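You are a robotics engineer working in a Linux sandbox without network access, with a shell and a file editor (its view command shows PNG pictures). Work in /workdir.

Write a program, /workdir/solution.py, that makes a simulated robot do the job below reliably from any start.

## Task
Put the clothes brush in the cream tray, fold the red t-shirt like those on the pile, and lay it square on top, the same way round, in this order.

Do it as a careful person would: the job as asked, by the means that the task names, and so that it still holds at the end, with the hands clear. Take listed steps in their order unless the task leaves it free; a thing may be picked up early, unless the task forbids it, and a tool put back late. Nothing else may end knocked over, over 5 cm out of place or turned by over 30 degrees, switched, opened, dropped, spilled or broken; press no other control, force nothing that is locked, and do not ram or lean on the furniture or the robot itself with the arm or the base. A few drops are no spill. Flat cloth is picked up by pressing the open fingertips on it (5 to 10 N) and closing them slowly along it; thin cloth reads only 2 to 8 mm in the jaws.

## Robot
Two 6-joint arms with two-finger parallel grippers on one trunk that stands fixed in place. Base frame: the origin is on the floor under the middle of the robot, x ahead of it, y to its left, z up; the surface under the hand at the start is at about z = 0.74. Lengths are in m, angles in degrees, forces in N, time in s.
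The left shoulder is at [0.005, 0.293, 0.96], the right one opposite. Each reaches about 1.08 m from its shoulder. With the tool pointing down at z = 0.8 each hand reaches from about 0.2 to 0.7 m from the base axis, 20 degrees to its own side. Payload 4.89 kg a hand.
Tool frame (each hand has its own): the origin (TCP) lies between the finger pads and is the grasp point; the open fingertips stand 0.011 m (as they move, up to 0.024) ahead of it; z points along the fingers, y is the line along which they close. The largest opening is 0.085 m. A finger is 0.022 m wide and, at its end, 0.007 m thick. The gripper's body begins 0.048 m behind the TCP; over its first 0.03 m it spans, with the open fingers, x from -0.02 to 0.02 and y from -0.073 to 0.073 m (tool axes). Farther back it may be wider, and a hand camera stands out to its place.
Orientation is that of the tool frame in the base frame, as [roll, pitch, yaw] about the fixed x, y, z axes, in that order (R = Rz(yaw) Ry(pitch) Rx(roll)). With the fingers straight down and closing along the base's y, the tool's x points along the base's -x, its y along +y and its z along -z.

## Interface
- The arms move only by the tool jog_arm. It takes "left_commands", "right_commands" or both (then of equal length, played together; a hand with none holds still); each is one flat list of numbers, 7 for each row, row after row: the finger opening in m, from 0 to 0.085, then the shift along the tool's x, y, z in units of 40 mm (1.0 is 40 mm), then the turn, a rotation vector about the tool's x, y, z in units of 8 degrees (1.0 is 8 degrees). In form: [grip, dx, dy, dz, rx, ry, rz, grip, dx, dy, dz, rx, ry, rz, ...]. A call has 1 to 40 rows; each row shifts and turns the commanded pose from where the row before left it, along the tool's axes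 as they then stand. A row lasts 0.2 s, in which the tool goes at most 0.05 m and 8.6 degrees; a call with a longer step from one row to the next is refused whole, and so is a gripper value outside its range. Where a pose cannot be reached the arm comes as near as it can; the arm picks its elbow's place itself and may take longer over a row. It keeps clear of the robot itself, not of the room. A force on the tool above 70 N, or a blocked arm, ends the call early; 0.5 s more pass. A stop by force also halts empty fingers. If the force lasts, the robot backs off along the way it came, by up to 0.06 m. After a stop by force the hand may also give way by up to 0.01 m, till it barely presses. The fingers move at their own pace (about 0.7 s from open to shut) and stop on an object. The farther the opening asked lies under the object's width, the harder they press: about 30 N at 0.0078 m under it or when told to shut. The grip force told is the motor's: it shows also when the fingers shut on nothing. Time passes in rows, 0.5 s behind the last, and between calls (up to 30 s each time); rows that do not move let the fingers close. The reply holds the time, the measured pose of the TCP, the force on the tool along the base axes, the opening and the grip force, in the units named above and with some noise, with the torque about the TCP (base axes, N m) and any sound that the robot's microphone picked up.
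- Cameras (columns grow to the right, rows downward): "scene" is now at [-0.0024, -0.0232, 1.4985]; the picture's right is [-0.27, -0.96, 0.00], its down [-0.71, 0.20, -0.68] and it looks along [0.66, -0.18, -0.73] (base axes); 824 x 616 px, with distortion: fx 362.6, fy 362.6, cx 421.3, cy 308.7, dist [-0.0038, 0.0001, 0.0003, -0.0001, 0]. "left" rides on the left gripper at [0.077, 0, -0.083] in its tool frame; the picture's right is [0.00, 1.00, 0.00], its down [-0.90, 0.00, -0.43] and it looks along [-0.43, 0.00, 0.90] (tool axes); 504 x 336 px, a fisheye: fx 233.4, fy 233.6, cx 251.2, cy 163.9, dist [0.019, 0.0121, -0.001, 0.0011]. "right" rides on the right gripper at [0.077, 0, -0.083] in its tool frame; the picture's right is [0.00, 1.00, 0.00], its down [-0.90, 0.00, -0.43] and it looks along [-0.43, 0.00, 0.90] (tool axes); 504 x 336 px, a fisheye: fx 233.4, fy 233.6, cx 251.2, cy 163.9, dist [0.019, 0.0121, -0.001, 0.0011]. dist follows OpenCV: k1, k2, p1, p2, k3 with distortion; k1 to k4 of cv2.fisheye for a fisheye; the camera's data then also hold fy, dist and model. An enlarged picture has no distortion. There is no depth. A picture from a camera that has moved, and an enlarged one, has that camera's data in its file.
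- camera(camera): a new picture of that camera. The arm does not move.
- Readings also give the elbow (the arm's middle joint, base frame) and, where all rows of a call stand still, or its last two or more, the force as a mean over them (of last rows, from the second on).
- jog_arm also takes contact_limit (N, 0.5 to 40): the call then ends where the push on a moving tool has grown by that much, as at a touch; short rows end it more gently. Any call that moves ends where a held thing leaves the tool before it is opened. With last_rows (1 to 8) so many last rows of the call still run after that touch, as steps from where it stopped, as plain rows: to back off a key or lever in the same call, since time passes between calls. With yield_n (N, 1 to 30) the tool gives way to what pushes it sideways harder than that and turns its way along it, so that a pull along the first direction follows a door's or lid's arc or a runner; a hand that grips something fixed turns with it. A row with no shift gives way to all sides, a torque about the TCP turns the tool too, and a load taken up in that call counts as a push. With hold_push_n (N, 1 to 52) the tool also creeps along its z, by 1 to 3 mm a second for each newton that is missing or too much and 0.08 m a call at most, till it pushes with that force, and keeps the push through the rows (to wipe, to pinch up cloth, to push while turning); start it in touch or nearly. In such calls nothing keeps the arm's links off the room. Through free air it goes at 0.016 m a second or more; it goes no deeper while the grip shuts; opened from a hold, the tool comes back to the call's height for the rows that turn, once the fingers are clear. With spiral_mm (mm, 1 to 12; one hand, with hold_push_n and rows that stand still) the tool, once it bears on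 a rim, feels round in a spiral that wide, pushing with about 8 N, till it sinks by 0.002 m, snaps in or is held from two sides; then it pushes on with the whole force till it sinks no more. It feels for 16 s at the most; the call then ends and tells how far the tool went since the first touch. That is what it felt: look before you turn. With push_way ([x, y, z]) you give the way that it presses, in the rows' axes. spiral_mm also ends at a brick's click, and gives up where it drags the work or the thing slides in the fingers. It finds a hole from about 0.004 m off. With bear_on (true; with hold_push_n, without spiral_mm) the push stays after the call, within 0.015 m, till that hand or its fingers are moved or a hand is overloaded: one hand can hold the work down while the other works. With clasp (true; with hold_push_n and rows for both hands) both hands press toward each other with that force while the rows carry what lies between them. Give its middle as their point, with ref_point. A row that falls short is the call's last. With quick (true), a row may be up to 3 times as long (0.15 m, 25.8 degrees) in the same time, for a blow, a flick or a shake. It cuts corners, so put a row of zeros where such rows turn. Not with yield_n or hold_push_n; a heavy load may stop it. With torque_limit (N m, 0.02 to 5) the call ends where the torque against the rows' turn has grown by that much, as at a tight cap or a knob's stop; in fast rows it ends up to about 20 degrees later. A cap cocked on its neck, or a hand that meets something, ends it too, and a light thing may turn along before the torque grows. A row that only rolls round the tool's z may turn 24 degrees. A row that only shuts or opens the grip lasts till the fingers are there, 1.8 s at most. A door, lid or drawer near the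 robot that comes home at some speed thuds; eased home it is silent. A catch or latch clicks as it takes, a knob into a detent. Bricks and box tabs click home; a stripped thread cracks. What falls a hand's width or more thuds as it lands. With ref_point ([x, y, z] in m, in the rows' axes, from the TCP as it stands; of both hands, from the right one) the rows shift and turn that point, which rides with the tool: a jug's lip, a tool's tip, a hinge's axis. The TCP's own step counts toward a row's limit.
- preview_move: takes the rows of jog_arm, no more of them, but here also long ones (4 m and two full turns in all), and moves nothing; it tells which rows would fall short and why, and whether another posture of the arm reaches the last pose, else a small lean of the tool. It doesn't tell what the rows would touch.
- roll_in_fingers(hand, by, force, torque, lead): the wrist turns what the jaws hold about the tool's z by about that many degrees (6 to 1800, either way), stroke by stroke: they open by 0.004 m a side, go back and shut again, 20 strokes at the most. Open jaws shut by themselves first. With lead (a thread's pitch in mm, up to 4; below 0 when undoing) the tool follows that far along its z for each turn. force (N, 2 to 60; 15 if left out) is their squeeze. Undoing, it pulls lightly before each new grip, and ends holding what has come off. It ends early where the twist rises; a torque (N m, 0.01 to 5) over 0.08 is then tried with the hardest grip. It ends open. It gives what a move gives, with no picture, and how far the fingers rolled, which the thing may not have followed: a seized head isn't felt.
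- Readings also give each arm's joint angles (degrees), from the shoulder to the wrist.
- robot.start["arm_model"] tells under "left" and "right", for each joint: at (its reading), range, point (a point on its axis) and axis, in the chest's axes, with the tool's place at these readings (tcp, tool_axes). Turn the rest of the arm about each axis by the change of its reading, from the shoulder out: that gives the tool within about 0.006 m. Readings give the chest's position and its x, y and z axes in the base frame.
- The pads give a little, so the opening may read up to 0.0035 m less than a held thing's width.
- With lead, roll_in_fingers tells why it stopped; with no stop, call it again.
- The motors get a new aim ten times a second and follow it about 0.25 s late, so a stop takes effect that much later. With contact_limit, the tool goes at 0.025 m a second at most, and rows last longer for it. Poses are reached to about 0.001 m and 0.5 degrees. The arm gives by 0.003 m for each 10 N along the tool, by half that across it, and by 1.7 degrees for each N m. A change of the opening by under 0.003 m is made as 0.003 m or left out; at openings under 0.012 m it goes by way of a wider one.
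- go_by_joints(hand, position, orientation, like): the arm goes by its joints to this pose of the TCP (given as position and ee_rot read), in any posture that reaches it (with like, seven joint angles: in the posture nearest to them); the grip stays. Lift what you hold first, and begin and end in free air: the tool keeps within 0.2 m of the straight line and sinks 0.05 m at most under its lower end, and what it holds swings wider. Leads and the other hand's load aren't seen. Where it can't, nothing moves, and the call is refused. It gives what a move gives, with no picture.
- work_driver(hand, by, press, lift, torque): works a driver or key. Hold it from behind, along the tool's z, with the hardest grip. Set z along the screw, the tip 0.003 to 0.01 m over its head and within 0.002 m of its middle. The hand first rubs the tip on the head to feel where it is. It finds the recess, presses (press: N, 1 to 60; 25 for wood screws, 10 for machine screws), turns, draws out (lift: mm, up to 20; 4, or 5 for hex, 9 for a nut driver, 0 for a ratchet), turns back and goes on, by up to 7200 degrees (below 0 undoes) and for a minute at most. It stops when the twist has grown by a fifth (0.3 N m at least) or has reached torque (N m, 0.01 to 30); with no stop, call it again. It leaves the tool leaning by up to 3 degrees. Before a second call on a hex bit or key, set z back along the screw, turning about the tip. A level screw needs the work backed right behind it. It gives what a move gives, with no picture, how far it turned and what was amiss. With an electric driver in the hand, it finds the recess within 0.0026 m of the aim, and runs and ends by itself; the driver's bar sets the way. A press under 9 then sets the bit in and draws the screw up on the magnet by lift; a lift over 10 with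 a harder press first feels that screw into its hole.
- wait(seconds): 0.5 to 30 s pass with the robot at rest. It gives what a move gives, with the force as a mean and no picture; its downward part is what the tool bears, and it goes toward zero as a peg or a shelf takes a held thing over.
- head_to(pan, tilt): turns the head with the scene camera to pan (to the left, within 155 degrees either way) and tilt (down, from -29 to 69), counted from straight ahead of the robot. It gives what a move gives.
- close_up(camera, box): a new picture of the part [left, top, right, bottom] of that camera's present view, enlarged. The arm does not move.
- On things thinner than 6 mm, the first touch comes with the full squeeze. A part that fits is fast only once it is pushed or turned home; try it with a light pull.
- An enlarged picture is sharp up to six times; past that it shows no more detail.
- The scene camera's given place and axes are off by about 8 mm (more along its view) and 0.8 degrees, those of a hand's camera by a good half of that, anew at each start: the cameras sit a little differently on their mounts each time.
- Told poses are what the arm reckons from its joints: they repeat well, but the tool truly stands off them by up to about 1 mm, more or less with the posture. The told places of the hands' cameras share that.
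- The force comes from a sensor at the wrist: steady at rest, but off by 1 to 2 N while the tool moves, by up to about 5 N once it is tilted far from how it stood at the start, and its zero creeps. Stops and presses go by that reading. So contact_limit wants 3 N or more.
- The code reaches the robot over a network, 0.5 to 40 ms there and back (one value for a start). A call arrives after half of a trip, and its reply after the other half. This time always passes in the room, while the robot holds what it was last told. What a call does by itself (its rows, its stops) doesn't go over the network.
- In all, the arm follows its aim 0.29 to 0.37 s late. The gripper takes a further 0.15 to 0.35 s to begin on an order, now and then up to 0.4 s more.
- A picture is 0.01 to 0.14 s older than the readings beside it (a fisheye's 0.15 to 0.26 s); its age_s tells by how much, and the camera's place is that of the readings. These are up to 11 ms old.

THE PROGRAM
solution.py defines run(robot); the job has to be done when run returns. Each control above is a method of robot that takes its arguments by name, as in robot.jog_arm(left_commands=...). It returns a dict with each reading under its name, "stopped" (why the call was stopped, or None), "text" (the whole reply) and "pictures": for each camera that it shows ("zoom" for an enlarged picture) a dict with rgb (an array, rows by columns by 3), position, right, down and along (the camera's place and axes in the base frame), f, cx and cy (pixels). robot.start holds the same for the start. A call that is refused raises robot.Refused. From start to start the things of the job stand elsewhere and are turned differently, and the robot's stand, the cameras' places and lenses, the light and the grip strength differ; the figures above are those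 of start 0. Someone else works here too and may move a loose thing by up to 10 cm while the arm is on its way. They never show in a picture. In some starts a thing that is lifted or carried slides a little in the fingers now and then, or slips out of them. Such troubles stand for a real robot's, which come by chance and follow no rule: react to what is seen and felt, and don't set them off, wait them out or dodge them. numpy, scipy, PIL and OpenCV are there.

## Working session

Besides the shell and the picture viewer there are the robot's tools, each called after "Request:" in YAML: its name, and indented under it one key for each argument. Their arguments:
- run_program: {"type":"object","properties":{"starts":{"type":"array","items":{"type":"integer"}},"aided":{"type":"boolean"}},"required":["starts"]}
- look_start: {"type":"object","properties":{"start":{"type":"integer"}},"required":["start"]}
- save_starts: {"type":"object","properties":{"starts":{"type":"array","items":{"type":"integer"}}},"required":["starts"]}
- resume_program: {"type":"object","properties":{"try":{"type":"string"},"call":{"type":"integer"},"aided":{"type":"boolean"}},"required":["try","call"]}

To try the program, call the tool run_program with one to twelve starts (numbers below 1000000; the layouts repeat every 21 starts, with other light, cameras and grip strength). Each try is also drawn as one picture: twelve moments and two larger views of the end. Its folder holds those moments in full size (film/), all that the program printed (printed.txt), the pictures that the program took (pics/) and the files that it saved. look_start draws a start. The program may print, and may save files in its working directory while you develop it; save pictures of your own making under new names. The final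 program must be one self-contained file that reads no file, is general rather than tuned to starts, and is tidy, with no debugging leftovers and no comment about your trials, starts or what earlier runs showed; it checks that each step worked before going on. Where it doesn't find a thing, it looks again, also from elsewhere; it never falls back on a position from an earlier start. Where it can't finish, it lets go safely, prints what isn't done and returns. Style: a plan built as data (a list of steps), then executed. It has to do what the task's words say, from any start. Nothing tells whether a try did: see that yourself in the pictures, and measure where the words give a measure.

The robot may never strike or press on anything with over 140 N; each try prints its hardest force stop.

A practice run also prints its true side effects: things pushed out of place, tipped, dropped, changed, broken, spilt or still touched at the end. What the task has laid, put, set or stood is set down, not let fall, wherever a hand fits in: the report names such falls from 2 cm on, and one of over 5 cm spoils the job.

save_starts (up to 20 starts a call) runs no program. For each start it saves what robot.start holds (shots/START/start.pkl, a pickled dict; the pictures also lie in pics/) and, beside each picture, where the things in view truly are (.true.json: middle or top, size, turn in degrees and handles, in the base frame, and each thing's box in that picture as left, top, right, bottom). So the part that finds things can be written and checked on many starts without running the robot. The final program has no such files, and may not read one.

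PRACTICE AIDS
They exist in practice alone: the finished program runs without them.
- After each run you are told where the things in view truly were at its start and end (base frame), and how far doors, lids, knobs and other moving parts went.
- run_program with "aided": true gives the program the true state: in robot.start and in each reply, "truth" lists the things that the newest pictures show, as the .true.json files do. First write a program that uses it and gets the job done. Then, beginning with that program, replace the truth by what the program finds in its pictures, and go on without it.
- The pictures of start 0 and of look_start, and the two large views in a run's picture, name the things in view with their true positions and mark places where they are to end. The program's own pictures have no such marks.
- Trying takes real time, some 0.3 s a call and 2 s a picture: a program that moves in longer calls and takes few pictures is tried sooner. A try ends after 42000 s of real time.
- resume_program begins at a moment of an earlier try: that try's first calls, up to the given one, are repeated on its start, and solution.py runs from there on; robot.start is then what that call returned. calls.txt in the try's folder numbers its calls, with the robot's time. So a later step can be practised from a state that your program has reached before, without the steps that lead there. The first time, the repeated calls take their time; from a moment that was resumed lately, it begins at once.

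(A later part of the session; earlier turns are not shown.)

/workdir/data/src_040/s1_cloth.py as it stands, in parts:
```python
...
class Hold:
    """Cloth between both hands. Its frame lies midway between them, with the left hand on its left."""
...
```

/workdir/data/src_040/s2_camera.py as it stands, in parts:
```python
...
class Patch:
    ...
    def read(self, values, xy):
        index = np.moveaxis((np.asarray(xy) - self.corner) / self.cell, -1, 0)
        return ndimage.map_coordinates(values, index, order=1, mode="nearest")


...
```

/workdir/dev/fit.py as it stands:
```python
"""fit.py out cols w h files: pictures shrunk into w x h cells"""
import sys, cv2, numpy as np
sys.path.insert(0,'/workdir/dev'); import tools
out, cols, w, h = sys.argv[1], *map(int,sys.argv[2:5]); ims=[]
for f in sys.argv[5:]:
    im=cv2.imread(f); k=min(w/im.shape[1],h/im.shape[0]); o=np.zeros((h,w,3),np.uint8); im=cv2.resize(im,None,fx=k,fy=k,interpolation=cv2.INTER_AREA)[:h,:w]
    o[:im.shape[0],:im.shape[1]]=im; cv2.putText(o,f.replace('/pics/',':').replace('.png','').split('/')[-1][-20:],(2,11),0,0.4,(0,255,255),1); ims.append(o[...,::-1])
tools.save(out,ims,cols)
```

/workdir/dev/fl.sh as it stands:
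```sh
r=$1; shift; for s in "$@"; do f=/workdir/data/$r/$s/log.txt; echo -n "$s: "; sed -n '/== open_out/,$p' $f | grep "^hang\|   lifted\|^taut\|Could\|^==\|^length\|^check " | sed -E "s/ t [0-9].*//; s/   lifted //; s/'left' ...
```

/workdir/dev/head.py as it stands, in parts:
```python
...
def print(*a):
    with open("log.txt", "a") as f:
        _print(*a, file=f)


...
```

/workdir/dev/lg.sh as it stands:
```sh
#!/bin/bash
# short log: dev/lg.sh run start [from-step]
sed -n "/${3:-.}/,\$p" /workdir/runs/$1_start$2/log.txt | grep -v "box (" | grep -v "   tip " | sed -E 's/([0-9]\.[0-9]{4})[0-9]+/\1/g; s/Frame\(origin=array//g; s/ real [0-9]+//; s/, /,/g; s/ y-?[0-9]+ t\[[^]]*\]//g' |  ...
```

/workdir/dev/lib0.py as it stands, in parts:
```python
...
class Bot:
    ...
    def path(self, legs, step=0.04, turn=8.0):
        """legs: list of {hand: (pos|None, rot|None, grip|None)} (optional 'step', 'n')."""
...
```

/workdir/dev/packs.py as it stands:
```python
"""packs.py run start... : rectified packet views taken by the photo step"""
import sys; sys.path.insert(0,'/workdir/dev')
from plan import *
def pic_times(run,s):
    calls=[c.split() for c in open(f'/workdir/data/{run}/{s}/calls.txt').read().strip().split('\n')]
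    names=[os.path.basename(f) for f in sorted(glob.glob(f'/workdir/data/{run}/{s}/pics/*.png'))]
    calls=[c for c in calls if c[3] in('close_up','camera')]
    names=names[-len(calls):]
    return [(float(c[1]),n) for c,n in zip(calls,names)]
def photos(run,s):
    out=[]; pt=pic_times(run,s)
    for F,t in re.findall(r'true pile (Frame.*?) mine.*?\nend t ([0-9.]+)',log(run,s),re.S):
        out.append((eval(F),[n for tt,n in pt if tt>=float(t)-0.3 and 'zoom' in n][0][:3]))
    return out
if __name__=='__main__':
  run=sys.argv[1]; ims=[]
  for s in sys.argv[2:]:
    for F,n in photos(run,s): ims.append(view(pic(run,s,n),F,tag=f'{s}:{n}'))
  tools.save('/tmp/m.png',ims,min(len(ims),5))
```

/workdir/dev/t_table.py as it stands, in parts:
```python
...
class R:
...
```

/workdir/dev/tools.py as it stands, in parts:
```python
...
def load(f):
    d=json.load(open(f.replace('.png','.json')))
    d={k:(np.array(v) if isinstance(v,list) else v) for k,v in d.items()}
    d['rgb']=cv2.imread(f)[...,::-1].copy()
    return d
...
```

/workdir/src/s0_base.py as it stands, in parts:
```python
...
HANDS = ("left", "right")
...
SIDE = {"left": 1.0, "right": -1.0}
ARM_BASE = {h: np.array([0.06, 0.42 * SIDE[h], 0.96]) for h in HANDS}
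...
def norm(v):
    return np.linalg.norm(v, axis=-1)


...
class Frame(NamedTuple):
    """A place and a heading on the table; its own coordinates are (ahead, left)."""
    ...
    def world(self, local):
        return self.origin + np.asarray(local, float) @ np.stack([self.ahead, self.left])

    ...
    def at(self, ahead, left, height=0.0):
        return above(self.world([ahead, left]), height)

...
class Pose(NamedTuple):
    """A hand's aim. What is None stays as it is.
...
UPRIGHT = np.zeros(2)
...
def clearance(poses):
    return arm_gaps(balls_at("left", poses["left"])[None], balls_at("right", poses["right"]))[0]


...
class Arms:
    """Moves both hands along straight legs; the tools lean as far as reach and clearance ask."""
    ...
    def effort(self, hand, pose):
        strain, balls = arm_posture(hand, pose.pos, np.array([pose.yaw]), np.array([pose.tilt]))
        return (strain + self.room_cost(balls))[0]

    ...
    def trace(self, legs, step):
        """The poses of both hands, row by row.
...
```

View /tmp/m.png

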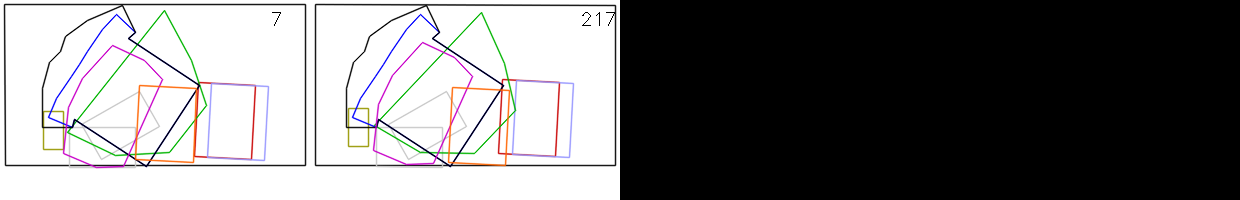

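View /workdir/shots/7/pics/000_scene.png

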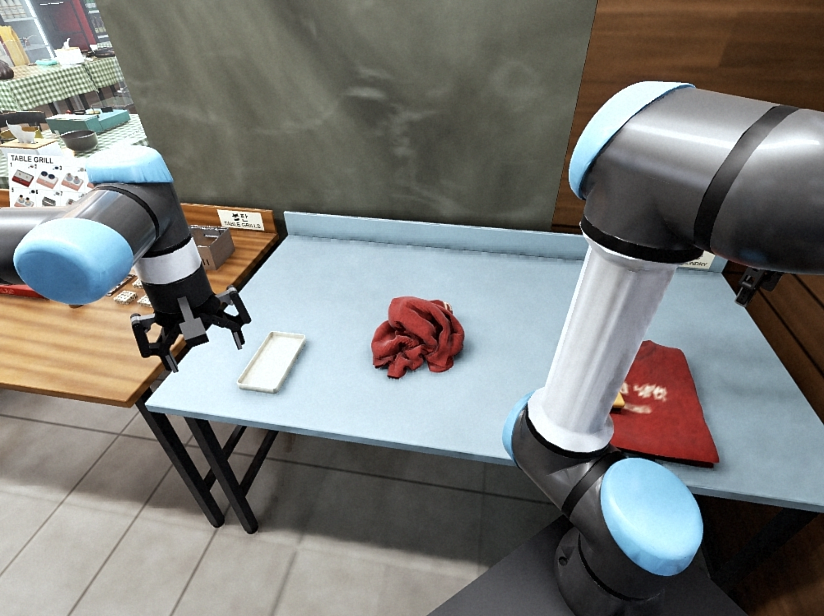

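```bash
cd /workdir && ls runs | tr '\n' ' ' | cut -c1-1500; echo; sh dev/fl.sh 038 112 133; sh dev/fl.sh 037 91; grep -h "site\|Could" data/038/112/log.txt data/038/133/log.txt | cut -c1-200
```

```text
003_start8 004_start8 005_start8 006_start8 007_start14 007_start8 008_start8 009_start13 009_start14 009_start15 009_start19 009_start8 009_start9 010_start1 010_start14 010_start19 010_start3 010_start8 010_start9 011_start8 012_start8 013_start1 013_start13 013_start14 013_start19 013_start8 013_start9 014_start19 015_start0 016_start0 017_start0 018_start19 019_start0 019_start11 019_start2 019_start4 019_start5 019_start7 020_start21 020_start25 020_start26 020_start27 020_start28 020_start30 020_start32 020_start33 020_start35 020_start38 021_start0 021_start1 021_start13 021_start19 021_start2 021_start8 022_start2 023_start2 024_start13 024_start3 024_start4 024_start5 024_start6 024_start8 025_start13 025_start3 025_start4 025_start5 025_start6 025_start8 026_start5 027_start0 027_start11 027_start12 027_start3 027_start6 027_start9 028_start6 029_start3 030_start6 031_start6 032_start3 033_start42 033_start43 033_start50 033_start52 033_start53 033_start56 033_start57 033_start58 033_start59 033_start60 034_start44 034_start45 034_start46 034_start47 034_start48 034_start51 034_start54 034_start55 034_start61 035_start63 035_start64 035_start65 035_start66 035_start68 035_start69 035_start70 035_start71 035_start75 035_start82 036_start51 036_start65 036_start68 037_start84 037_start85 037_start87 037_start88 037_start90 037_start91 037_start93 037_start95 037_start96 037_start98 038_start100 038_start101 038_start102 038_start103 038_start105 038_start112 038_start

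112: OO h.500 L4 h.748 R4 w.774 LF L33, R36 w.514 FAIL OO h.768 R0.0 R0.0 R0.0 FAIL OO h.808 R33 h.752 L36 w.729 FAIL OO R53 h.660 L53 h.484 R92 h.516 L36 h.656 R5 FAIL PP 
133: OO h.492 L35 h.732 R32 w.735 LF L65, R35 w.440 FI L35, R35 w.477 CH length 0.315 FAIL OO R65 h.588 L47 h.736 R47 w.763 LF FAIL OO R35 h.600 L47 h.784 R4 w.740 LF L32, R35 w.511 FAIL OO h.672 R0.0 R0.0 R0.0 FAIL PP 
91: OO h.496 L38 h.776 R32 FAIL OO h.808 R38 h.780 L38 w.778 LF L38, R35 w.466 FAIL OO h.796 R26 h.760 L38 w.762 LF L51, R35 w.459 FAIL OO h.700 R16 h.780 L38 w.767 LF L67, R38 w.362 FAIL PP 
   site 11 Frame(origin=array([ 0.644, -0.349]), yaw=-102.0)
   site 208 Frame(origin=array([ 0.558, -0.333]), yaw=48.0)
   site 118 Frame(origin=array([ 0.394, -0.649]), yaw=10)
   site 457 Frame(origin=array([ 0.455, -0.604]), yaw=15)
Could not lay the shirt flat: a move with the shirt was cut short (stopped in row 6 (left hand): the arm was blocked (arm near the other arm); the commanded pose is now the measured one).
   site 208 Frame(origin=array([ 0.558, -0.333]), yaw=48.0)
Could not open the shirt out: the fingers do not get hold of the cloth.
   site 208 Frame(origin=array([ 0.558, -0.333]), yaw=48.0)
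   site 11 Frame(origin=array([ 0.644, -0.349]), yaw=-102.0)
   site 118 Frame(origin=array([ 0.394, -0.649]), yaw=10)
Could not open the shirt out: a sleeve lies under other cloth.
   site 11 Frame(origin=array([ 0.644, -0.349]), yaw=-102.0)
   site 208 Frame(origin=array([ 0.558, -0.333]), yaw=48.0)
   site 11 Frame(origin=array([ 0.644, -0.349]), yaw=-102.0)
   site 208 Frame(origin=array([ 0.558, -0.333]), yaw=48.0)
   site 118 Frame(origin=array([ 0.394, -0.649]), yaw=10)
Could not open the shirt out: a move with the shirt was cut short (out of reach).
   site 136 Frame(origin=array([ 0.651, -0.296]), yaw=0)
   site 10 Frame(origin=array([ 0.635, -0.323]), yaw=-101.5)
   site 164 Frame(origin=array([ 0.54 , -0.339]), yaw=48.5)
   site 126 Frame(origin=array([ 0.389, -0.646]), yaw=10)
   site 452 Frame(origin=array([ 0.45, -0.6 ]), yaw=15)
   site 262 Frame(origin=array([ 0.561, -0.498]), yaw=24.25)
Could not get the halved shirt straight and face up: the halved shirt is askew, or not as long as those on the pile.
   site 10 Frame(origin=array([ 0.635, -0.323]), yaw=-101.5)
   site 164 Frame(origin=array([ 0.54 , -0.339]), yaw=48.5)
   site 126 Frame(origin=array([ 0.389, -0.646]), yaw=10)
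   site 452 Frame(origin=array([ 0.45, -0.6 ]), yaw=15)
Could not lay the shirt flat: the cloth lies too near the tray to be pinched.
   site 10 Frame(origin=array([ 0.635, -0.323]), yaw=-101.5)
   site 164 Frame(origin=array([ 0.54 , -0.339]), yaw=48.5)
   site 126 Frame(origin=array([ 0.389, -0.646]), yaw=10)
   site 452 Frame(origin=array([ 0.45, -0.6 ]), yaw=15)
Could not lay the shirt flat: a move with the shirt was cut short (stopped in row 7 (left hand): the arm was blocked (arm near the other arm); the commanded pose is now the measured one).
   site 164 Frame(origin=array([ 0.54 , -0.339]), yaw=48.5)
Could not open the shirt out: the fingers do not get hold of the cloth.
   site 124 Frame(origin=array([ 0.644, -0.291]), yaw=0)
```

```bash
cd /workdir && cat > /tmp/hem.py <<'F'
import re,glob,numpy as np
for f in sorted(glob.glob('/workdir/data/03[578]/*/log.txt')):
    T=open(f).read().split('== ')
    out=[]
    for k,s in enumerate(T):
        if s.startswith('lay_flat') and 'squared' in s:
            g=lambda key:[float(x) for x in re.search(key+r'.*?array\(\[ *([-\d.]+) *, *([-\d.]+) *\]\), yaw=(?:np.float64\()?([-\d.]+)',s).groups()]
            a,b=g('site'),g('squared'); y=np.radians(a[2]); d=np.subtract(b[:2],a[:2])
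            nxt=''.join(T[k:k+3]); m=re.search(r'\nlength ([\d.]+)',nxt)
            out.append('%.3f %.3f %.0f %s%s'%(d@[np.cos(y),np.sin(y)],d@[-np.sin(y),np.cos(y)],b[2]-a[2],m and m.group(1),' F' if 'Could' in nxt else ''))
    print(f.split('/')[3:5],int(f.split('/')[4])%21,' | '.join(out))
F
python3 /tmp/hem.py; grep -h "sleeve hold" data/038/1{12,33}/log.txt data/037/91/log.txt | cut -c1-250
```

```text
['035', '63'] 0 0.028 -0.039 1 0.372 | 0.115 0.052 -12 0.358
['035', '64'] 1 0.057 0.062 -11 0.326 F | 0.014 -0.025 -2 0.368
['035', '65'] 2 0.055 -0.016 -3 0.358 | 0.052 -0.028 -2 None F | 0.062 0.014 0 0.365
['035', '66'] 3 0.059 -0.066 4 0.363
['035', '68'] 5 0.050 -0.039 0 None F | 0.049 0.018 -1 0.366
['035', '69'] 6 -0.019 -0.038 1 0.360
['035', '70'] 7 
['035', '71'] 8 0.066 -0.028 1 0.359 | 0.070 -0.023 -0 0.363
['035', '75'] 12 0.021 -0.018 0 0.358 | 0.115 0.084 -23 0.376 F
['035', '82'] 19 0.062 -0.018 0 0.358
['037', '84'] 0 0.029 -0.021 0 0.370 | 0.020 -0.044 1 0.364
['037', '85'] 1 -0.025 -0.048 6 0.356 F | 0.066 -0.014 8 0.365
['037', '87'] 3 0.140 0.049 -7 0.349 F
['037', '88'] 4 -0.000 -0.038 3 0.357
['037', '90'] 6 -0.025 -0.040 3 0.366
['037', '91'] 7 0.053 0.005 -0 None F
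['037', '93'] 9 0.083 -0.011 -3 0.360
['037', '95'] 11 0.031 0.009 -6 0.371
['037', '96'] 12 0.050 -0.041 1 0.358
['037', '98'] 14 0.057 -0.026 1 0.367
['038', '100'] 16 0.034 -0.012 -0 0.369
['038', '101'] 17 
['038', '102'] 18 -0.002 -0.034 1 0.371
['038', '103'] 19 0.066 -0.034 2 0.371
['038', '105'] 0 0.043 -0.031 0 0.368 | 0.043 0.035 -3 0.368
['038', '112'] 7 
['038', '116'] 11 -0.008 -0.019 -2 0.367
['038', '133'] 7 0.023 0.043 -8 0.315 F
['038', '92'] 8 0.072 -0.037 0 0.370
['038', '94'] 10 -0.003 -0.024 0 0.370
['038', '97'] 13 0.058 -0.021 -3 0.357 | 0.322 -0.040 24 None F
['038', '99'] 15 0.140 0.046 -4 0.355
sleeve hold t 170.7 real 2830 | l [0.289, -0.362, 1.385] y15 t[8.0, -56.0] F[0.4, -2.4, -0.7] o0.0026 g10.0 | r [0.423, -0.858, 1.384] y15 t[16.0, -56.0] F[-0.3, 1.1, -1.0] o0.0036 g26.8
sleeve hold t 171.2 real 2532 | l [0.294, -0.4, 1.382] y15 t[8.0, -56.0] F[-0.1, -2.2, -3.3] o0.0047 g22.3 | r [0.405, -0.825, 1.388] y15 t[8.0, -39.0] F[-3.3, 4.0, -0.2] o0.0035 g22.7
sleeve hold t 416.4 real 7226 | l [0.285, -0.359, 1.385] y15 t[8.0, -56.0] F[-0.6, -2.0, -3.3] o0.0032 g22.6 | r [0.416, -0.854, 1.385] y15 t[16.0, -56.0] F[-3.4, 4.7, -0.1] o0.0035 g22.7
sleeve hold t 215.3 real 2666 | l [0.262, -0.507, 1.375] y40 t[-16.0, -72.0] F[-0.8, -0.2, -1.7] o0.0035 g12.7 | r [0.553, -0.872, 1.38] y40 t[40.0, -56.0] F[-2.8, 4.9, -4.6] o0.0035 g42.9
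sleeve hold t 316.1 real 4016 | l [0.264, -0.506, 1.377] y40 t[-16.0, -72.0] F[-2.2, 0.1, -1.2] o0.0048 g27.8 | r [0.545, -0.869, 1.38] y40 t[40.0, -56.0] F[-1.9, 3.6, -4.3] o0.0035 g11.9
sleeve hold t 410.0 real 5128 | l [0.226, -0.511, 1.376] y40 t[-24.0, -72.0] F[0.2, -2.9, -1.0] o0.0064 g15.1 | r [0.448, -0.798, 1.39] y40 t[16.0, -40.0] F[-3.6, 5.4, -3.3] o0.0038 g13.6
```

```bash
cd /workdir && cat dev/at.py | head -30; python3 dev/at.py 038 3 500 400 133:diag.laid:0 133:flat.laid:0 133:halved:0 112:diag.laid:0 133:diag.laid:1 133:diag.laid:2
```

```text
"""at.py run cols w h start:tag[:nth] ... : montage of the zoom picture taken at the time of the log line that begins with tag"""
import sys; sys.path.insert(0,'/workdir/dev')
from packs import *
import subprocess
run=sys.argv[1]; files=[]
for a in sys.argv[5:]:
    s,tag,*n=a.split(':')
    ts=[float(t) for t in re.findall(r'^'+tag+r'.*? t ([0-9.]+)',log(run,s),re.M)]
    for t in ([ts[int(n[0])]] if n else ts):
        c=[(abs(tt-t),-k,nm) for k,(tt,nm) in enumerate(pic_times(run,s)) if 'zoom' in nm and tt>=t-0.5]
        files.append(f'/workdir/data/{run}/{s}/pics/'+min(c)[2])
print(*[f.split('/')[4]+':'+f.split('/')[-1][:3] for f in files])
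subprocess.run(['python3','/workdir/dev/fit.py','/tmp/m.png',*sys.argv[2:5],*files])
133:105 133:119 133:136 112:108 133:189 133:237
```

View /tmp/m.png

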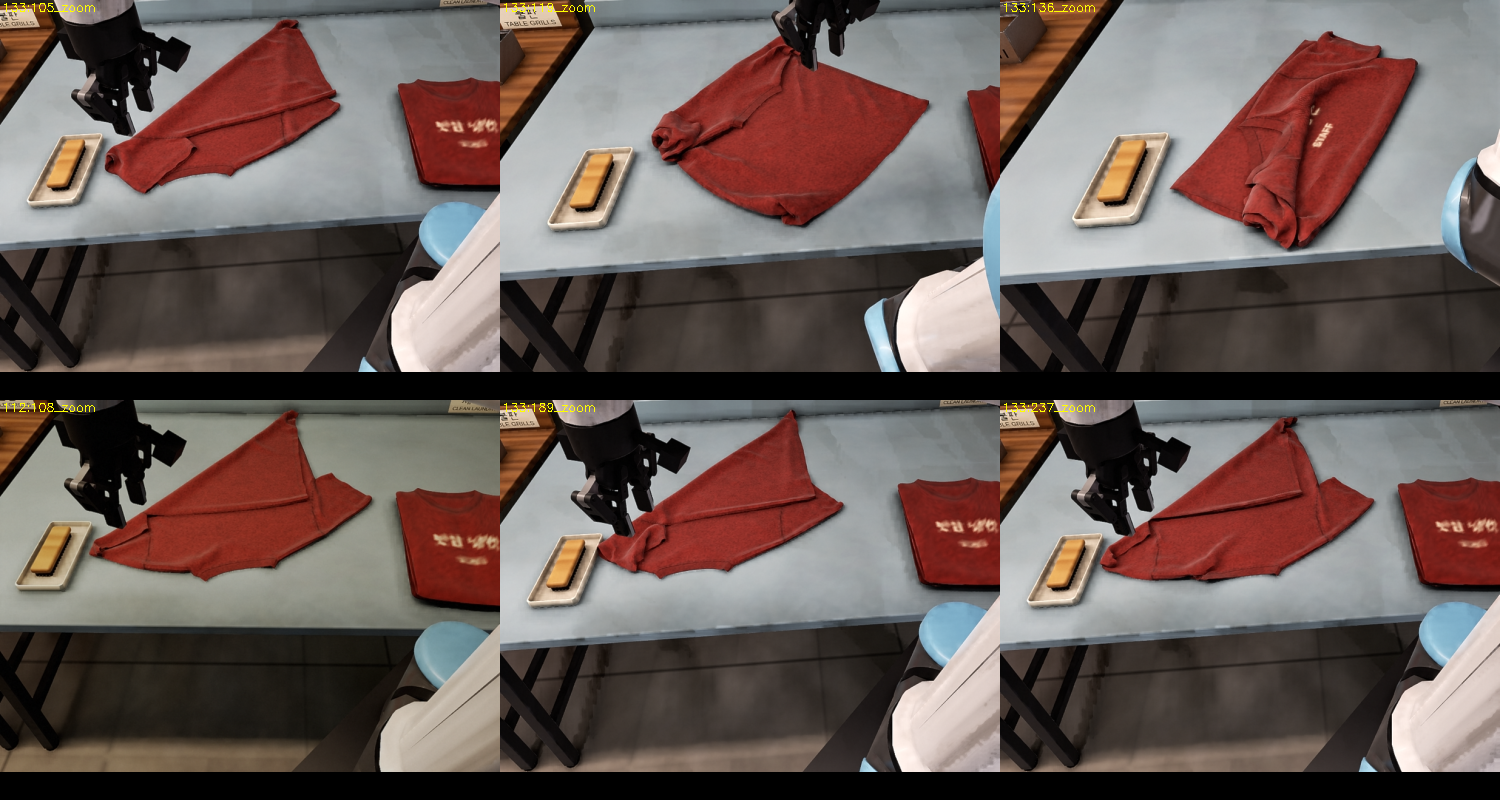

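```bash
cd /workdir && cat dev/ends.py; cat dev/packs.py; ls runs/040_start124 runs/040_start124/film | head -40; tail -5 runs/040_start124/calls.txt
```

```text
"""ends.py run start:x,y,yaw ... : rectified last close-ups of unaided tries, aligned by the print"""
import sys; sys.path.insert(0,'/workdir/dev')
from plan import *
ims=[]
for a in sys.argv[2:]:
    s,t=a.split(':'); t=eval(t); F=Frame(np.array(t[:2]),t[2])
    fs=sorted(glob.glob(f'/workdir/data/{sys.argv[1]}/{s}/pics/*zoom.png')); p=Picture(tools.load(fs[-1]))
    L=find_print(p,F.moved(-0.025,0.005),0.061)
    if L: F=Frame(L.origin,F.yaw).moved(0.025,-0.005)
    else: print(s,'no print',fs[-1])
    ims.append(view(p,F,tag=s))
tools.save('/tmp/m.png',ims,6)
"""packs.py run start... : rectified packet views taken by the photo step"""
import sys; sys.path.insert(0,'/workdir/dev')
from plan import *
def pic_times(run,s):
    calls=[c.split() for c in open(f'/workdir/data/{run}/{s}/calls.txt').read().strip().split('\n')]
    names=[os.path.basename(f) for f in sorted(glob.glob(f'/workdir/data/{run}/{s}/pics/*.png'))]
    calls=[c for c in calls if c[3] in('close_up','camera')]
    names=names[-len(calls):]
    return [(float(c[1]),n) for c,n in zip(calls,names)]
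def photos(run,s):
    out=[]; pt=pic_times(run,s)
    for F,t in re.findall(r'true pile (Frame.*?) mine.*?\nend t ([0-9.]+)',log(run,s),re.S):
        out.append((eval(F),[n for tt,n in pt if tt>=float(t)-0.3 and 'zoom' in n][0][:3]))
    return out
if __name__=='__main__':
  run=sys.argv[1]; ims=[]
  for s in sys.argv[2:]:
    for F,n in photos(run,s): ims.append(view(pic(run,s,n),F,tag=f'{s}:{n}'))
  tools.save('/tmp/m.png',ims,min(len(ims),5))
runs/040_start124:
calls.txt
film
film.png
pics
printed.txt
solution.py

runs/040_start124/film:
00_0s.png
01_11s.png
02_36s.png
03_66s.png
04_84s.png
05_98s.png
06_131s.png
07_165s.png
08_198s.png
09_244s.png
10_339s.png
11_391s.png
206 381.4 s close_up
207 386.2 s jog_arm
208 387.8 s jog_arm
209 391.3 s jog_arm
210 391.3 s close_up
```

```bash
cd /workdir && cat dev/plan.py; A=$(python3 - <<'F'
import json
L=json.load(open('dev/layouts.json'))
print(' '.join('%d:%.3f,%.3f,%.1f'%(s,*L[str(s%21)]['pile'],L[str(s%21)]['pile_yaw']) for s in (122,124,126,127,128,129,130,131,132,134)))
F
); python3 dev/ends.py 040 $A
```

```text
"""plan.py run start:pic ... : rectified views in the true pile frame (from the log), pile outline and +-2.5 cm"""
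import sys, os, re, glob, numpy as np, cv2
sys.path.insert(0,'/workdir/dev'); os.chdir('/tmp')
import tools
G={}; exec(open('/workdir/solution.py').read(),G); globals().update({k:v for k,v in G.items() if k not in('print',)})
from numpy import array
def log(run,s): return open(f'/workdir/data/{run}/{s}/log.txt').read()
def mount(run,s): return np.array(eval(re.search(r'^mount (\[.*?\])',log(run,s) if '\nmount' in log(run,s) else log('027',s),re.M)[1]))
def pic(run,s,n):
    d=tools.load(glob.glob(f'/workdir/data/{run}/{s}/pics/{n}*.png')[0]); return Picture(d,mount(run,s) if d['position'][2]>1.45 and abs(d['position'][0])<0.1 else np.zeros(6))
def true_pile(run,s): return eval(re.findall(r'true pile (Frame.*?) mine',log(run,s))[-1])
def view(p,F,h=0.058,cell=0.00125,tag=''):
    a,l=np.meshgrid(np.arange(0.24,-0.24,-cell),np.arange(0.19,-0.19,-cell),indexing='ij')
    g=above(F.world(np.stack([a,l],-1)),h)
    im=np.stack([p.sample(p.data['rgb'][...,c],g) for c in range(3)],-1); im=(255*(im/255.)**0.75).astype(np.uint8).copy()
    for m,c in((0,(0,255,0)),(0.025,(0,0,255)),(-0.025,(0,0,255))):
        q=subdivided(F.local(F.box(PILE,m)),0.006)
        for x,y in q: cv2.circle(im,(int((0.19-y)/cell),int((0.24-x)/cell)),0,c,-1)
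    cv2.putText(im,tag,(2,11),0,0.4,(0,0,0),1)
    return im
if __name__=='__main__':
    run=sys.argv[1]; ims=[]
    for a in sys.argv[2:]:
        s,n=a.split(':'); ims.append(view(pic(run,s,n),true_pile(run,s),tag=a))
    tools.save('/tmp/m.png',ims,min(len(ims),5 if len(ims)!=6 else 3))
130 no print /workdir/data/040/130/pics/184_zoom.png
```

View /tmp/m.png

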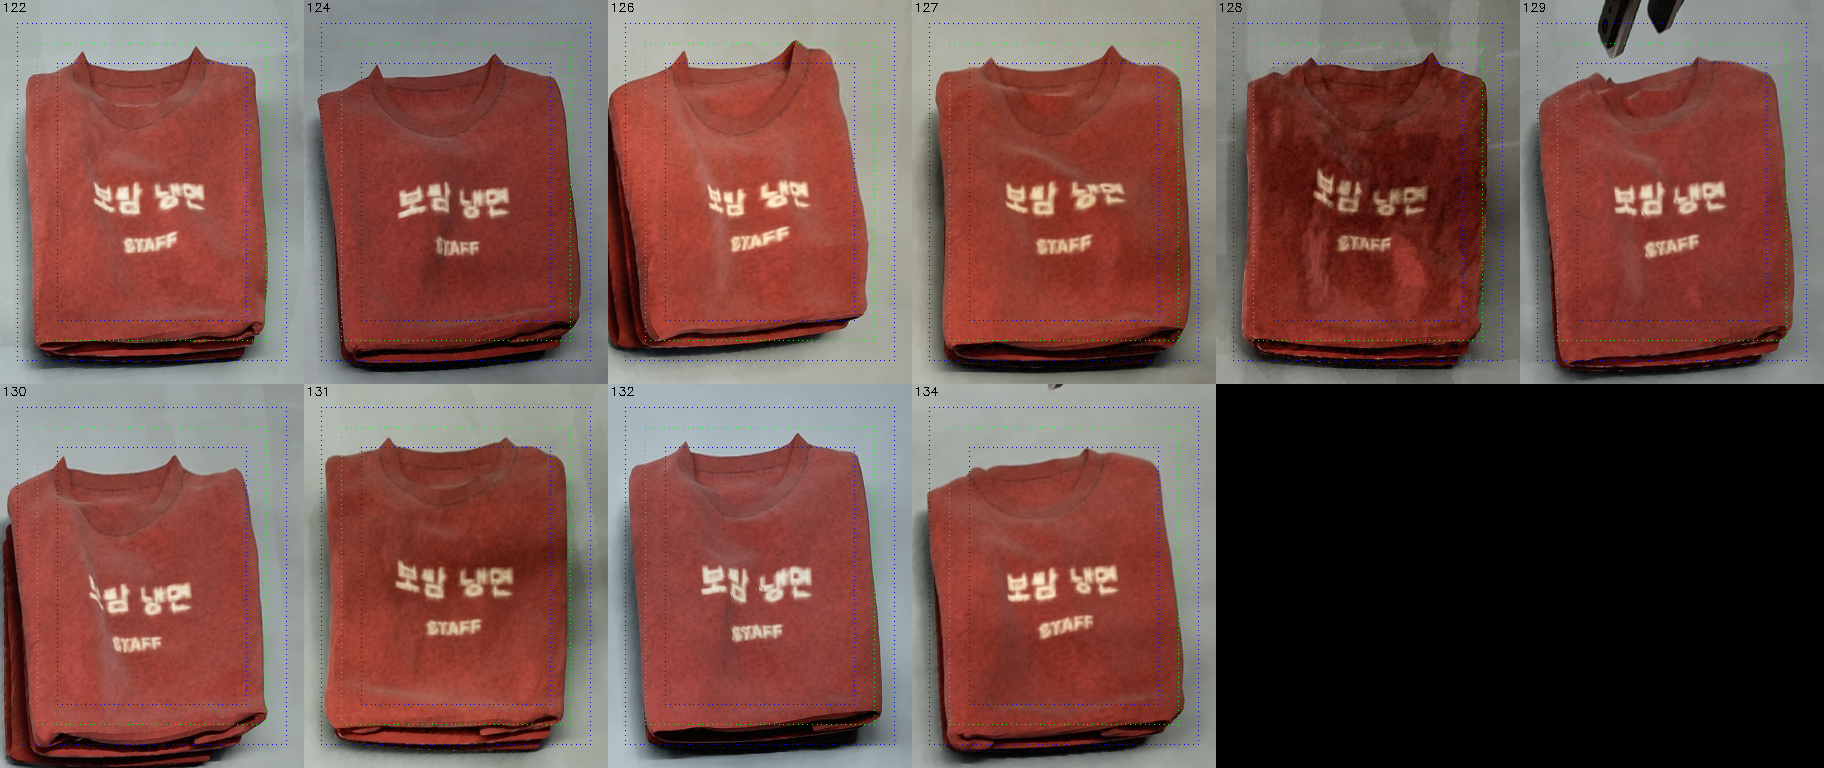

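```bash
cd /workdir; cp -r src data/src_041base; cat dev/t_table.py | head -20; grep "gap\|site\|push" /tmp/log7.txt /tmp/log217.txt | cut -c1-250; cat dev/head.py
```

```text
import sys, os, glob, json, numpy as np, cv2
sys.path.insert(0,'/workdir/dev'); os.chdir('/tmp')
import tools
from scipy.spatial.transform import Rotation
G={}; exec(open('/workdir/solution.py').read(),G); globals().update({k:v for k,v in G.items() if k not in('print',)})
import pickle
Ls=json.load(open('/workdir/dev/layouts.json'))
class R:
    def __init__(s,i): s.start=pickle.load(open(f'/workdir/shots/{i}/start.pkl','rb'))
def first(path,start):
    i=start if os.path.exists(f'/workdir/shots/{start}/start.pkl') else start%21
    a=Arms(R(i if i!=20 else 19))
    return Picture(tools.load(path),np.zeros(6),[balls_at(h,a.aim[h]) for h in HANDS])
def allpics():
    D={}
    for f in sorted(glob.glob('/workdir/data/0*/*/pics/000_scene.png')+glob.glob('/workdir/shots/*/pics/000_scene.png')):
        D[int(f.split('/')[-3])]=f
    return D
if __name__=='__main__':
    Q=[]; IM={}
/tmp/log7.txt:push right -0.068 -0.000 0.0 30.0 cost 2
/tmp/log7.txt:   site 10 Frame(origin=array([ 0.649, -0.317]), yaw=-101.5)
/tmp/log7.txt:   site 206 Frame(origin=array([ 0.545, -0.344]), yaw=48.5)
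/tmp/log7.txt:   site 117 Frame(origin=array([ 0.393, -0.651]), yaw=10)
/tmp/log7.txt:   site 474 Frame(origin=array([ 0.454, -0.605]), yaw=15)
/tmp/log7.txt:-- gap-22@6/32 [([0.29, -0.38, 1.36], 15, [-1.0, -50.0]), ([0.42, -0.86, 1.36], 15, [12.0, -29.0])]
/tmp/log7.txt:   site 310 Frame(origin=array([ 0.565, -0.503]), yaw=24.25)
/tmp/log7.txt:push right 0.358 -0.029 0.0 20.0 cost 19
/tmp/log7.txt:push right -0.290 0.029 0.0 30.0 cost 4
/tmp/log217.txt:push right -0.068 -0.000 0.0 30.0 cost 2
/tmp/log217.txt:   site 9 Frame(origin=array([ 0.63 , -0.316]), yaw=-101.5)
/tmp/log217.txt:   site 149 Frame(origin=array([ 0.525, -0.344]), yaw=48.5)
/tmp/log217.txt:   site 120 Frame(origin=array([ 0.363, -0.64 ]), yaw=5)
/tmp/log217.txt:   site 426 Frame(origin=array([ 0.445, -0.593]), yaw=15)
/tmp/log217.txt:   site 132 Frame(origin=array([ 0.547, -0.523]), yaw=24.25)
/tmp/log217.txt:-- gap18@2/5 [([0.43, -0.29, 0.8], -66, [47.0, -12.0]), ([0.64, -0.75, 0.81], -66, [35.0, 16.0])]
/tmp/log217.txt:push right 0.318 -0.055 0.0 25.0 cost 13
/tmp/log217.txt:-- gap-0@21/22 [([0.2, -0.61, 1.07], -224, [-24.0, -74.0]), ([0.38, -0.8, 1.08], -44, [-29.0, -53.0])]
/tmp/log217.txt:-- gap17@0/22 [([0.2, -0.6, 1.07], -222, [-28.0, -73.0]), ([0.39, -0.79, 1.08], -44, [-28.0, -48.0])]
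/tmp/log217.txt:push right -0.250 0.055 0.0 30.0 cost 6


import time as _time
_print = print
_T0 = _time.time()
np.set_printoptions(legacy="1.25", precision=3, suppress=True)


def print(*a):
    with open("log.txt", "a") as f:
        _print(*a, file=f)


def truth(s, name):
    for t in s.get("truth", []):
        if t["name"] == name:
            return t


def show(arms, tag=""):
    s = arms.reply
    print(tag, "t", s["time"], "real %.0f" % (_time.time() - _T0), *[f"| {h[0]} {np.round(s[h+'_position'],3).tolist()} y{arms.aim[h].yaw:.0f} t{np.round(arms.aim[h].tilt).tolist()} F{s[h+'_wrist_force']} o{s[h+'_opening']} g{s[h+'_grasp_force']}" for h in HANDS])


_move = Arms.move


def _logged(self, *legs, **kw):
    ok = _move(self, *legs, **kw)
    if not ok and "contact_limit" not in kw:
        print("STOPPED", self.reply["time"], str(self.reply["stopped"])[:120], [l[:200] for l in self.reply["text"].split("\n") if "row" in l])
    return ok


Arms.move = _logged


_close_up = None


def log_pile(job):
    T = job.arms.robot.camera(camera="scene").get("truth", [])
    P = sorted(((t["centre"][2], *job.pile.local(t["centre"]).round(3).tolist(), round(t["yaw"] + 90 - job.pile.yaw)) for t in T if t["name"] == "folded red t-shirt"))
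    print("PILES", [p[1:] for p in P])


def tell(job, tag="", frame=None):
    t = truth(job.arms.robot.camera(camera="scene"), "red t-shirt")
    show(job.arms, tag)
    if t:
        P = np.array(t["own_corners"] + [t["neck"]])
        if frame is not None:
            P = np.c_[frame.local(P), P[:, 2] - TABLE_Z]
        print("     truth", P.round(3).tolist(), t["lies_open"], t["top_z"], frame.local(t["corners"]).round(3).tolist() if frame is not None else "")
```

```bash
cd /workdir && W=330 sh dev/lg.sh 038 112 "== lay_flat" | grep -v "truth\|PILES" | head -24; echo ...; W=400 sh dev/lg.sh 038 112 "== lay_flat" | grep -B4 -A3 "out of reach" | tail -12; W=400 sh dev/lg.sh 037 91 "== open_out" | grep -A2 "STOPPED" | cut -c1-330 | head -20
```

```text
== lay_flat 150.7
   site 457 ([ 0.455,-0.604]),yaw=15)
   loose ['right'] True [(0.0063,6.3)]
pinch {'left': (-63,20,'z -0.0005',9.2,0.0033,10.8),'right': (3,0,'z -0.0005',6.7,0.0036,27.1)} 161.7
   lifted {'left': (0.0033,10.6),'right': (0.0036,27.3)}
taut 0.514 T 1.8 170.7
sleeve hold t 170.7 | l [0.289,-0.362,1.385] F[0.4,-2.4,-0.7] o0.0026 g10.0 | r [0.423,-0.858,1.384] F[-0.3,1.1,-1.0] o0.0036 g26.8
STOPPED 172.9 stopped in row 6 (left hand): the arm was blocked (arm near the other arm); the commanded pose is now the measured one ['right hand out of reach,approached as far as the arm can: row 6 (row 6: the arm would meet the other arm; short by 0.002 m and 4.0 degrees)','stopped in row 6 (left hand): the arm was blocked (ar
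Could not lay the shirt flat: a move with the shirt was cut short (stopped in row 6 (left hand): the arm was blocked (arm near the other arm); the commanded pose is now the measured one).
failed t 172.9 | l [0.299,-0.365,1.375] F[-0.5,-3.0,-1.2] o0.0026 g10.6 | r [0.422,-0.864,1.378] F[-0.6,2.0,-0.8] o0.0036 g26.6
== open_out 179.8
   site 208 ([ 0.558,-0.333]),yaw=48.0)
rough 0.788 effort 0 {'right': Pose(pos=array([ 0.373,-0.562, 0.96 ]),yaw=68.0,tilt=array([22.476,55.631]),grip=0.085)}
hang 0.768 t 191.5 | l [0.751,-0.093,1.331] F[0.4,-0.4,-1.1] o0.0023 g8.7 | r [0.372,-0.563,0.959] F[0.3,0.3,-0.4] o0.0848 g0.0
pinch {'right': (6,0,'z -0.0198',-0.2,0.0,21.3)} 205.9
   lifted {'right': (0.0,21.4)}
pinch {'right': (6,0,'z -0.0199',-0.1,0.0,22.1)} 219.2
   lifted {'right': (0.0,21.6)}
pinch {'right': (6,0,'z -0.0192',0.9,0.0,19.8)} 232.4
   lifted {'right': (0.0,20.1)}
Could not open the shirt out: the fingers do not get hold of the cloth.
failed t 233.3 | l [0.75,-0.093,1.331] F[0.3,-0.6,-1.1] o0.0023 g9.4 | r [0.536,-0.104,0.77] F[0.6,-0.4,-0.9] o0.0 g20.1
== open_out 237.7
   site 208 ([ 0.558,-0.333]),yaw=48.0)
...
failed t 172.9 | l [0.299,-0.365,1.375] F[-0.5,-3.0,-1.2] o0.0026 g10.6 | r [0.422,-0.864,1.378] F[-0.6,2.0,-0.8] o0.0036 g26.6
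     truth [[0.332,-0.486,0.8],[0.477,-0.899,0.814],[0.406,-0.892,1.27],[0.27,-0.335,1.324],[0.329,-0.67,1.288]] 0.14 1.374 
--
     truth [[0.575,-0.44,0.743],[0.667,-0.345,0.748],[0.733,-0.058,0.981],[0.716,-0.133,0.766],[0.748,-0.09,1.143]] 0.16 1.227 
pinch {'right': (85,0,'z 0.0000',7.6,0.005,27.0)} 424.5
   lifted {'right': (0.005,26.6)}
   site 118 ([ 0.394,-0.649]),yaw=10)
STOPPED 430.1 None ['left hand out of reach,approached as far as the arm can: row 16 (row 16: the arm would meet the other arm; short by 0.025 m and 4.0 degrees)']
Could not open the shirt out: a move with the shirt was cut short (out of reach).
failed t 430.1 | l [0.314,-0.359,1.273] F[0.6,-0.9,-0.5] o0.0036 g27.2 | r [0.393,-0.933,1.28] F[0.0,0.1,-1.3] o0.005 g26.8
     truth [[0.372,-0.934,1.25],[0.405,-0.853,0.869],[0.301,-0.334,1.003],[0.344,-0.62,0.887],[0.303,-0.393,1.195]] 0.18 1.284 
   site 136 ([ 0.651,-0.296]),yaw=0)
STOPPED 129.6 None ['left hand out of reach,approached as far as the arm can: row 14 (row 14: the arm would meet the other arm; short by 0.012 m and 2.0 degrees)','right hand out of reach,approached as far as the arm can: row 14 (row 14: the arm would meet the other arm; short by 0.025 m and 1.0 degrees)']
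Could not open the shirt out: a move with the shirt was cut short (out of reach).
failed t 129.6 | l [0.365,-0.326,1.287] F[-0.9,0.4,-0.6] o0.0038 g12.6 | r [0.452,-0.841,1.176] F[0.0,0.7,-0.7] o0.0032 g9.2
--
STOPPED 216.8 None ['right hand out of reach,approached as far as the arm can: row 1 (row 1: the arm would meet the other arm; short by 0.004 m and 6.0 degrees)']
Could not lay the shirt flat: a move with the shirt was cut short (out of reach).
failed t 216.8 | l [0.262,-0.507,1.375] F[-1.4,-0.1,-1.5] o0.0035 g12.1 | r [0.552,-0.873,1.38] F[-2.9,4.7,-4.5] o0.0035 g43.0
--
STOPPED 222.1 None ['left hand out of reach,approached as far as the arm can: row 1 (row 1: the arm would meet the other arm; short by 0.002 m and 7.0 degrees)']
== open_out 226.1
   site 167 ([ 0.538,-0.329]),yaw=43.25)
--
STOPPED 317.4 None ['right hand out of reach,approached as far as the arm can: row 1 (row 1: the arm would meet the other arm; short by 0.01 m and 3.0 degrees)']
Could not lay the shirt flat: a move with the shirt was cut short (out of reach).
failed t 317.4 | l [0.269,-0.522,1.348] F[-2.3,0.4,-1.1] o0.0048 g27.7 | r [0.545,-0.875,1.362] F[-1.8,3.3,-4.0] o0.0035 g11.5
--
STOPPED 323.0 None ['left hand out of reach,approached as far as the arm can: row 1 (row 1: the arm would meet the other arm; short by 0.002 m and 7.0 degrees)']
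== open_out 327.1
   site 167 ([ 0.538,-0.329]),yaw=43.25)
```

```bash
cd /workdir && python3 dev/at.py 038 4 400 300 112:hang:1 112:hang:2 133:hang:1 133:hang:6
```

```text
112:094 112:133 133:090 133:259
```

View /tmp/m.png

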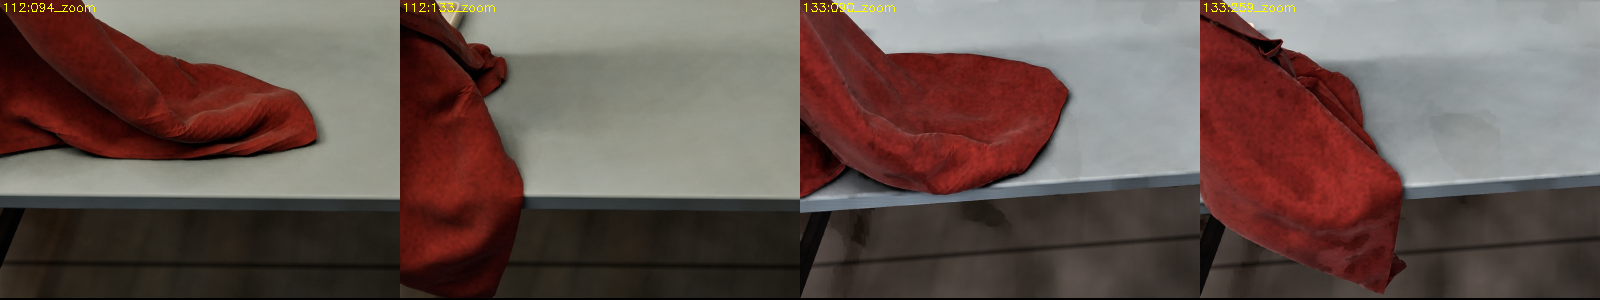

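```bash
cd /workdir && cat > dev/t8.py <<'F'
import sys; sys.path.insert(0,'/workdir/dev')
from t_table import *
arms=Arms(R(7)); arms.holding=set(HANDS)
def prof(site,w,way,start):
    arms.aim={h:Pose(site.at(start[0],SIDE[h]*min(w,.46)/2,0.3),site.yaw,UPRIGHT,0.) for h in HANDS}
    hold=Hold(arms); hold.width=w
    arms.aim=arms.trace([hold.at(site,*start)],0.045)[-1]
    rows=arms.trace([hold.at(site,*s) for s in way],0.045)
    c=[clearance(r) for r in rows]; e=[max(arms.effort(h,r[h]) for h in HANDS) for r in rows]
    return '%4.0f@%2d/%2d e%3.0f'%(1000*min(c),np.argmin(c),len(c),max(e))
L=0.585
for site in (Frame(np.array([0.454,-0.605]),15.),Frame(np.array([0.445,-0.593]),15.),Frame(np.array([0.42,-0.61]),20.)):
  for back in (-0.1,-0.07,-0.05,-0.03,0):
    print(back,*[prof(site,w,[(back,L+.07),(back,L+.04),(0.1,L-.06),(0.27,L-.22)],(0.1,0.55)) for w in (0.44,0.5,0.56)],'d %.3f'%norm(site.world([back,.25])-ARM_BASE['right'][:2]),sep=' | ')
L=0.46
for site in (Frame(np.array([0.393,-0.651]),10.),Frame(np.array([0.363,-0.64]),5.)):
  for back in (-0.1,-0.07,-0.05,-0.03,0):
    print(back,*[prof(site,w,[(back+.05,.54),(back+.11,.64),(back+.05,.54),(back,L+.04),(0.1,L-.06),(0.27,L-.22)],(0.2,0.45)) for w in (0.6,0.68,0.76)],'d %.3f'%norm(site.world([back,.37])-ARM_BASE['right'][:2]),sep=' | ')
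F
python3 dev/t8.py
```

```text
-0.1 |   31@ 3/19 e  0 |   35@ 5/19 e 22 |   39@ 6/18 e  4 | d 0.235
-0.07 |   18@ 8/25 e  6 |   26@ 6/21 e  3 |   35@ 5/17 e  3 | d 0.264
-0.05 |   37@ 5/17 e  0 |   35@ 4/17 e  0 |   41@ 4/16 e  2 | d 0.284
-0.03 |   37@ 3/15 e  5 |   42@ 5/15 e  1 |   57@ 3/15 e  2 | d 0.304
0 |   41@ 4/15 e  1 |   38@ 3/16 e  0 |   75@ 5/16 e  2 | d 0.334
-0.1 |   24@ 3/21 e  2 |   38@ 9/21 e 20 |   35@ 6/18 e  0 | d 0.228
-0.07 |   33@ 2/22 e  5 |   36@ 5/17 e  5 |   36@ 4/17 e  4 | d 0.258
-0.05 |   35@ 6/18 e  2 |   35@ 4/17 e  3 |   48@ 5/16 e  1 | d 0.278
-0.03 |   35@ 3/16 e  3 |   38@ 5/16 e  3 |   47@ 3/15 e  0 | d 0.298
0 |   38@ 4/15 e  2 |   46@ 4/15 e  3 |   64@ 3/15 e  0 | d 0.328
-0.1 |  -44@17/38 e 21 |   35@ 9/21 e 25 |   29@ 7/18 e 17 | d 0.181
-0.07 |  -28@15/32 e 13 |   28@ 9/20 e 25 |   44@ 6/17 e 20 | d 0.210
-0.05 |   27@10/22 e  0 |   32@ 0/19 e 17 |   35@ 5/17 e  8 | d 0.229
-0.03 |   19@16/25 e  5 |   32@ 0/15 e 17 |   35@ 3/16 e  0 | d 0.249
0 |   32@ 8/17 e  1 |   36@ 3/15 e  4 |   35@ 4/15 e  2 | d 0.278
-0.1 |   49@16/27 e  2 |   78@13/26 e  2 |  112@13/25 e  0 | d 0.206
-0.07 |   35@13/25 e  1 |   87@15/27 e  4 |  120@13/25 e  3 | d 0.234
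-0.05 |   45@12/24 e  0 |   96@12/24 e  1 |  127@12/24 e  0 | d 0.252
-0.03 |   56@14/25 e  0 |   77@12/23 e  3 |  136@12/23 e  2 | d 0.271
0 |   72@15/24 e  3 |  106@13/24 e  1 |  148@11/22 e  1 | d 0.300
-0.1 |   35@16/28 e  2 |   84@13/25 e  2 |  136@14/25 e  0 | d 0.221
-0.07 |   40@13/25 e  0 |   93@13/25 e  0 |  145@14/25 e  2 | d 0.246
-0.05 |   51@12/24 e  0 |  101@12/24 e  0 |  142@ 4/24 e  3 | d 0.264
-0.03 |   63@12/23 e  1 |  111@12/23 e  1 |  152@ 4/25 e  4 | d 0.282
0 |   82@13/22 e  1 |  121@13/24 e  1 |  157@11/22 e  1 | d 0.309
```

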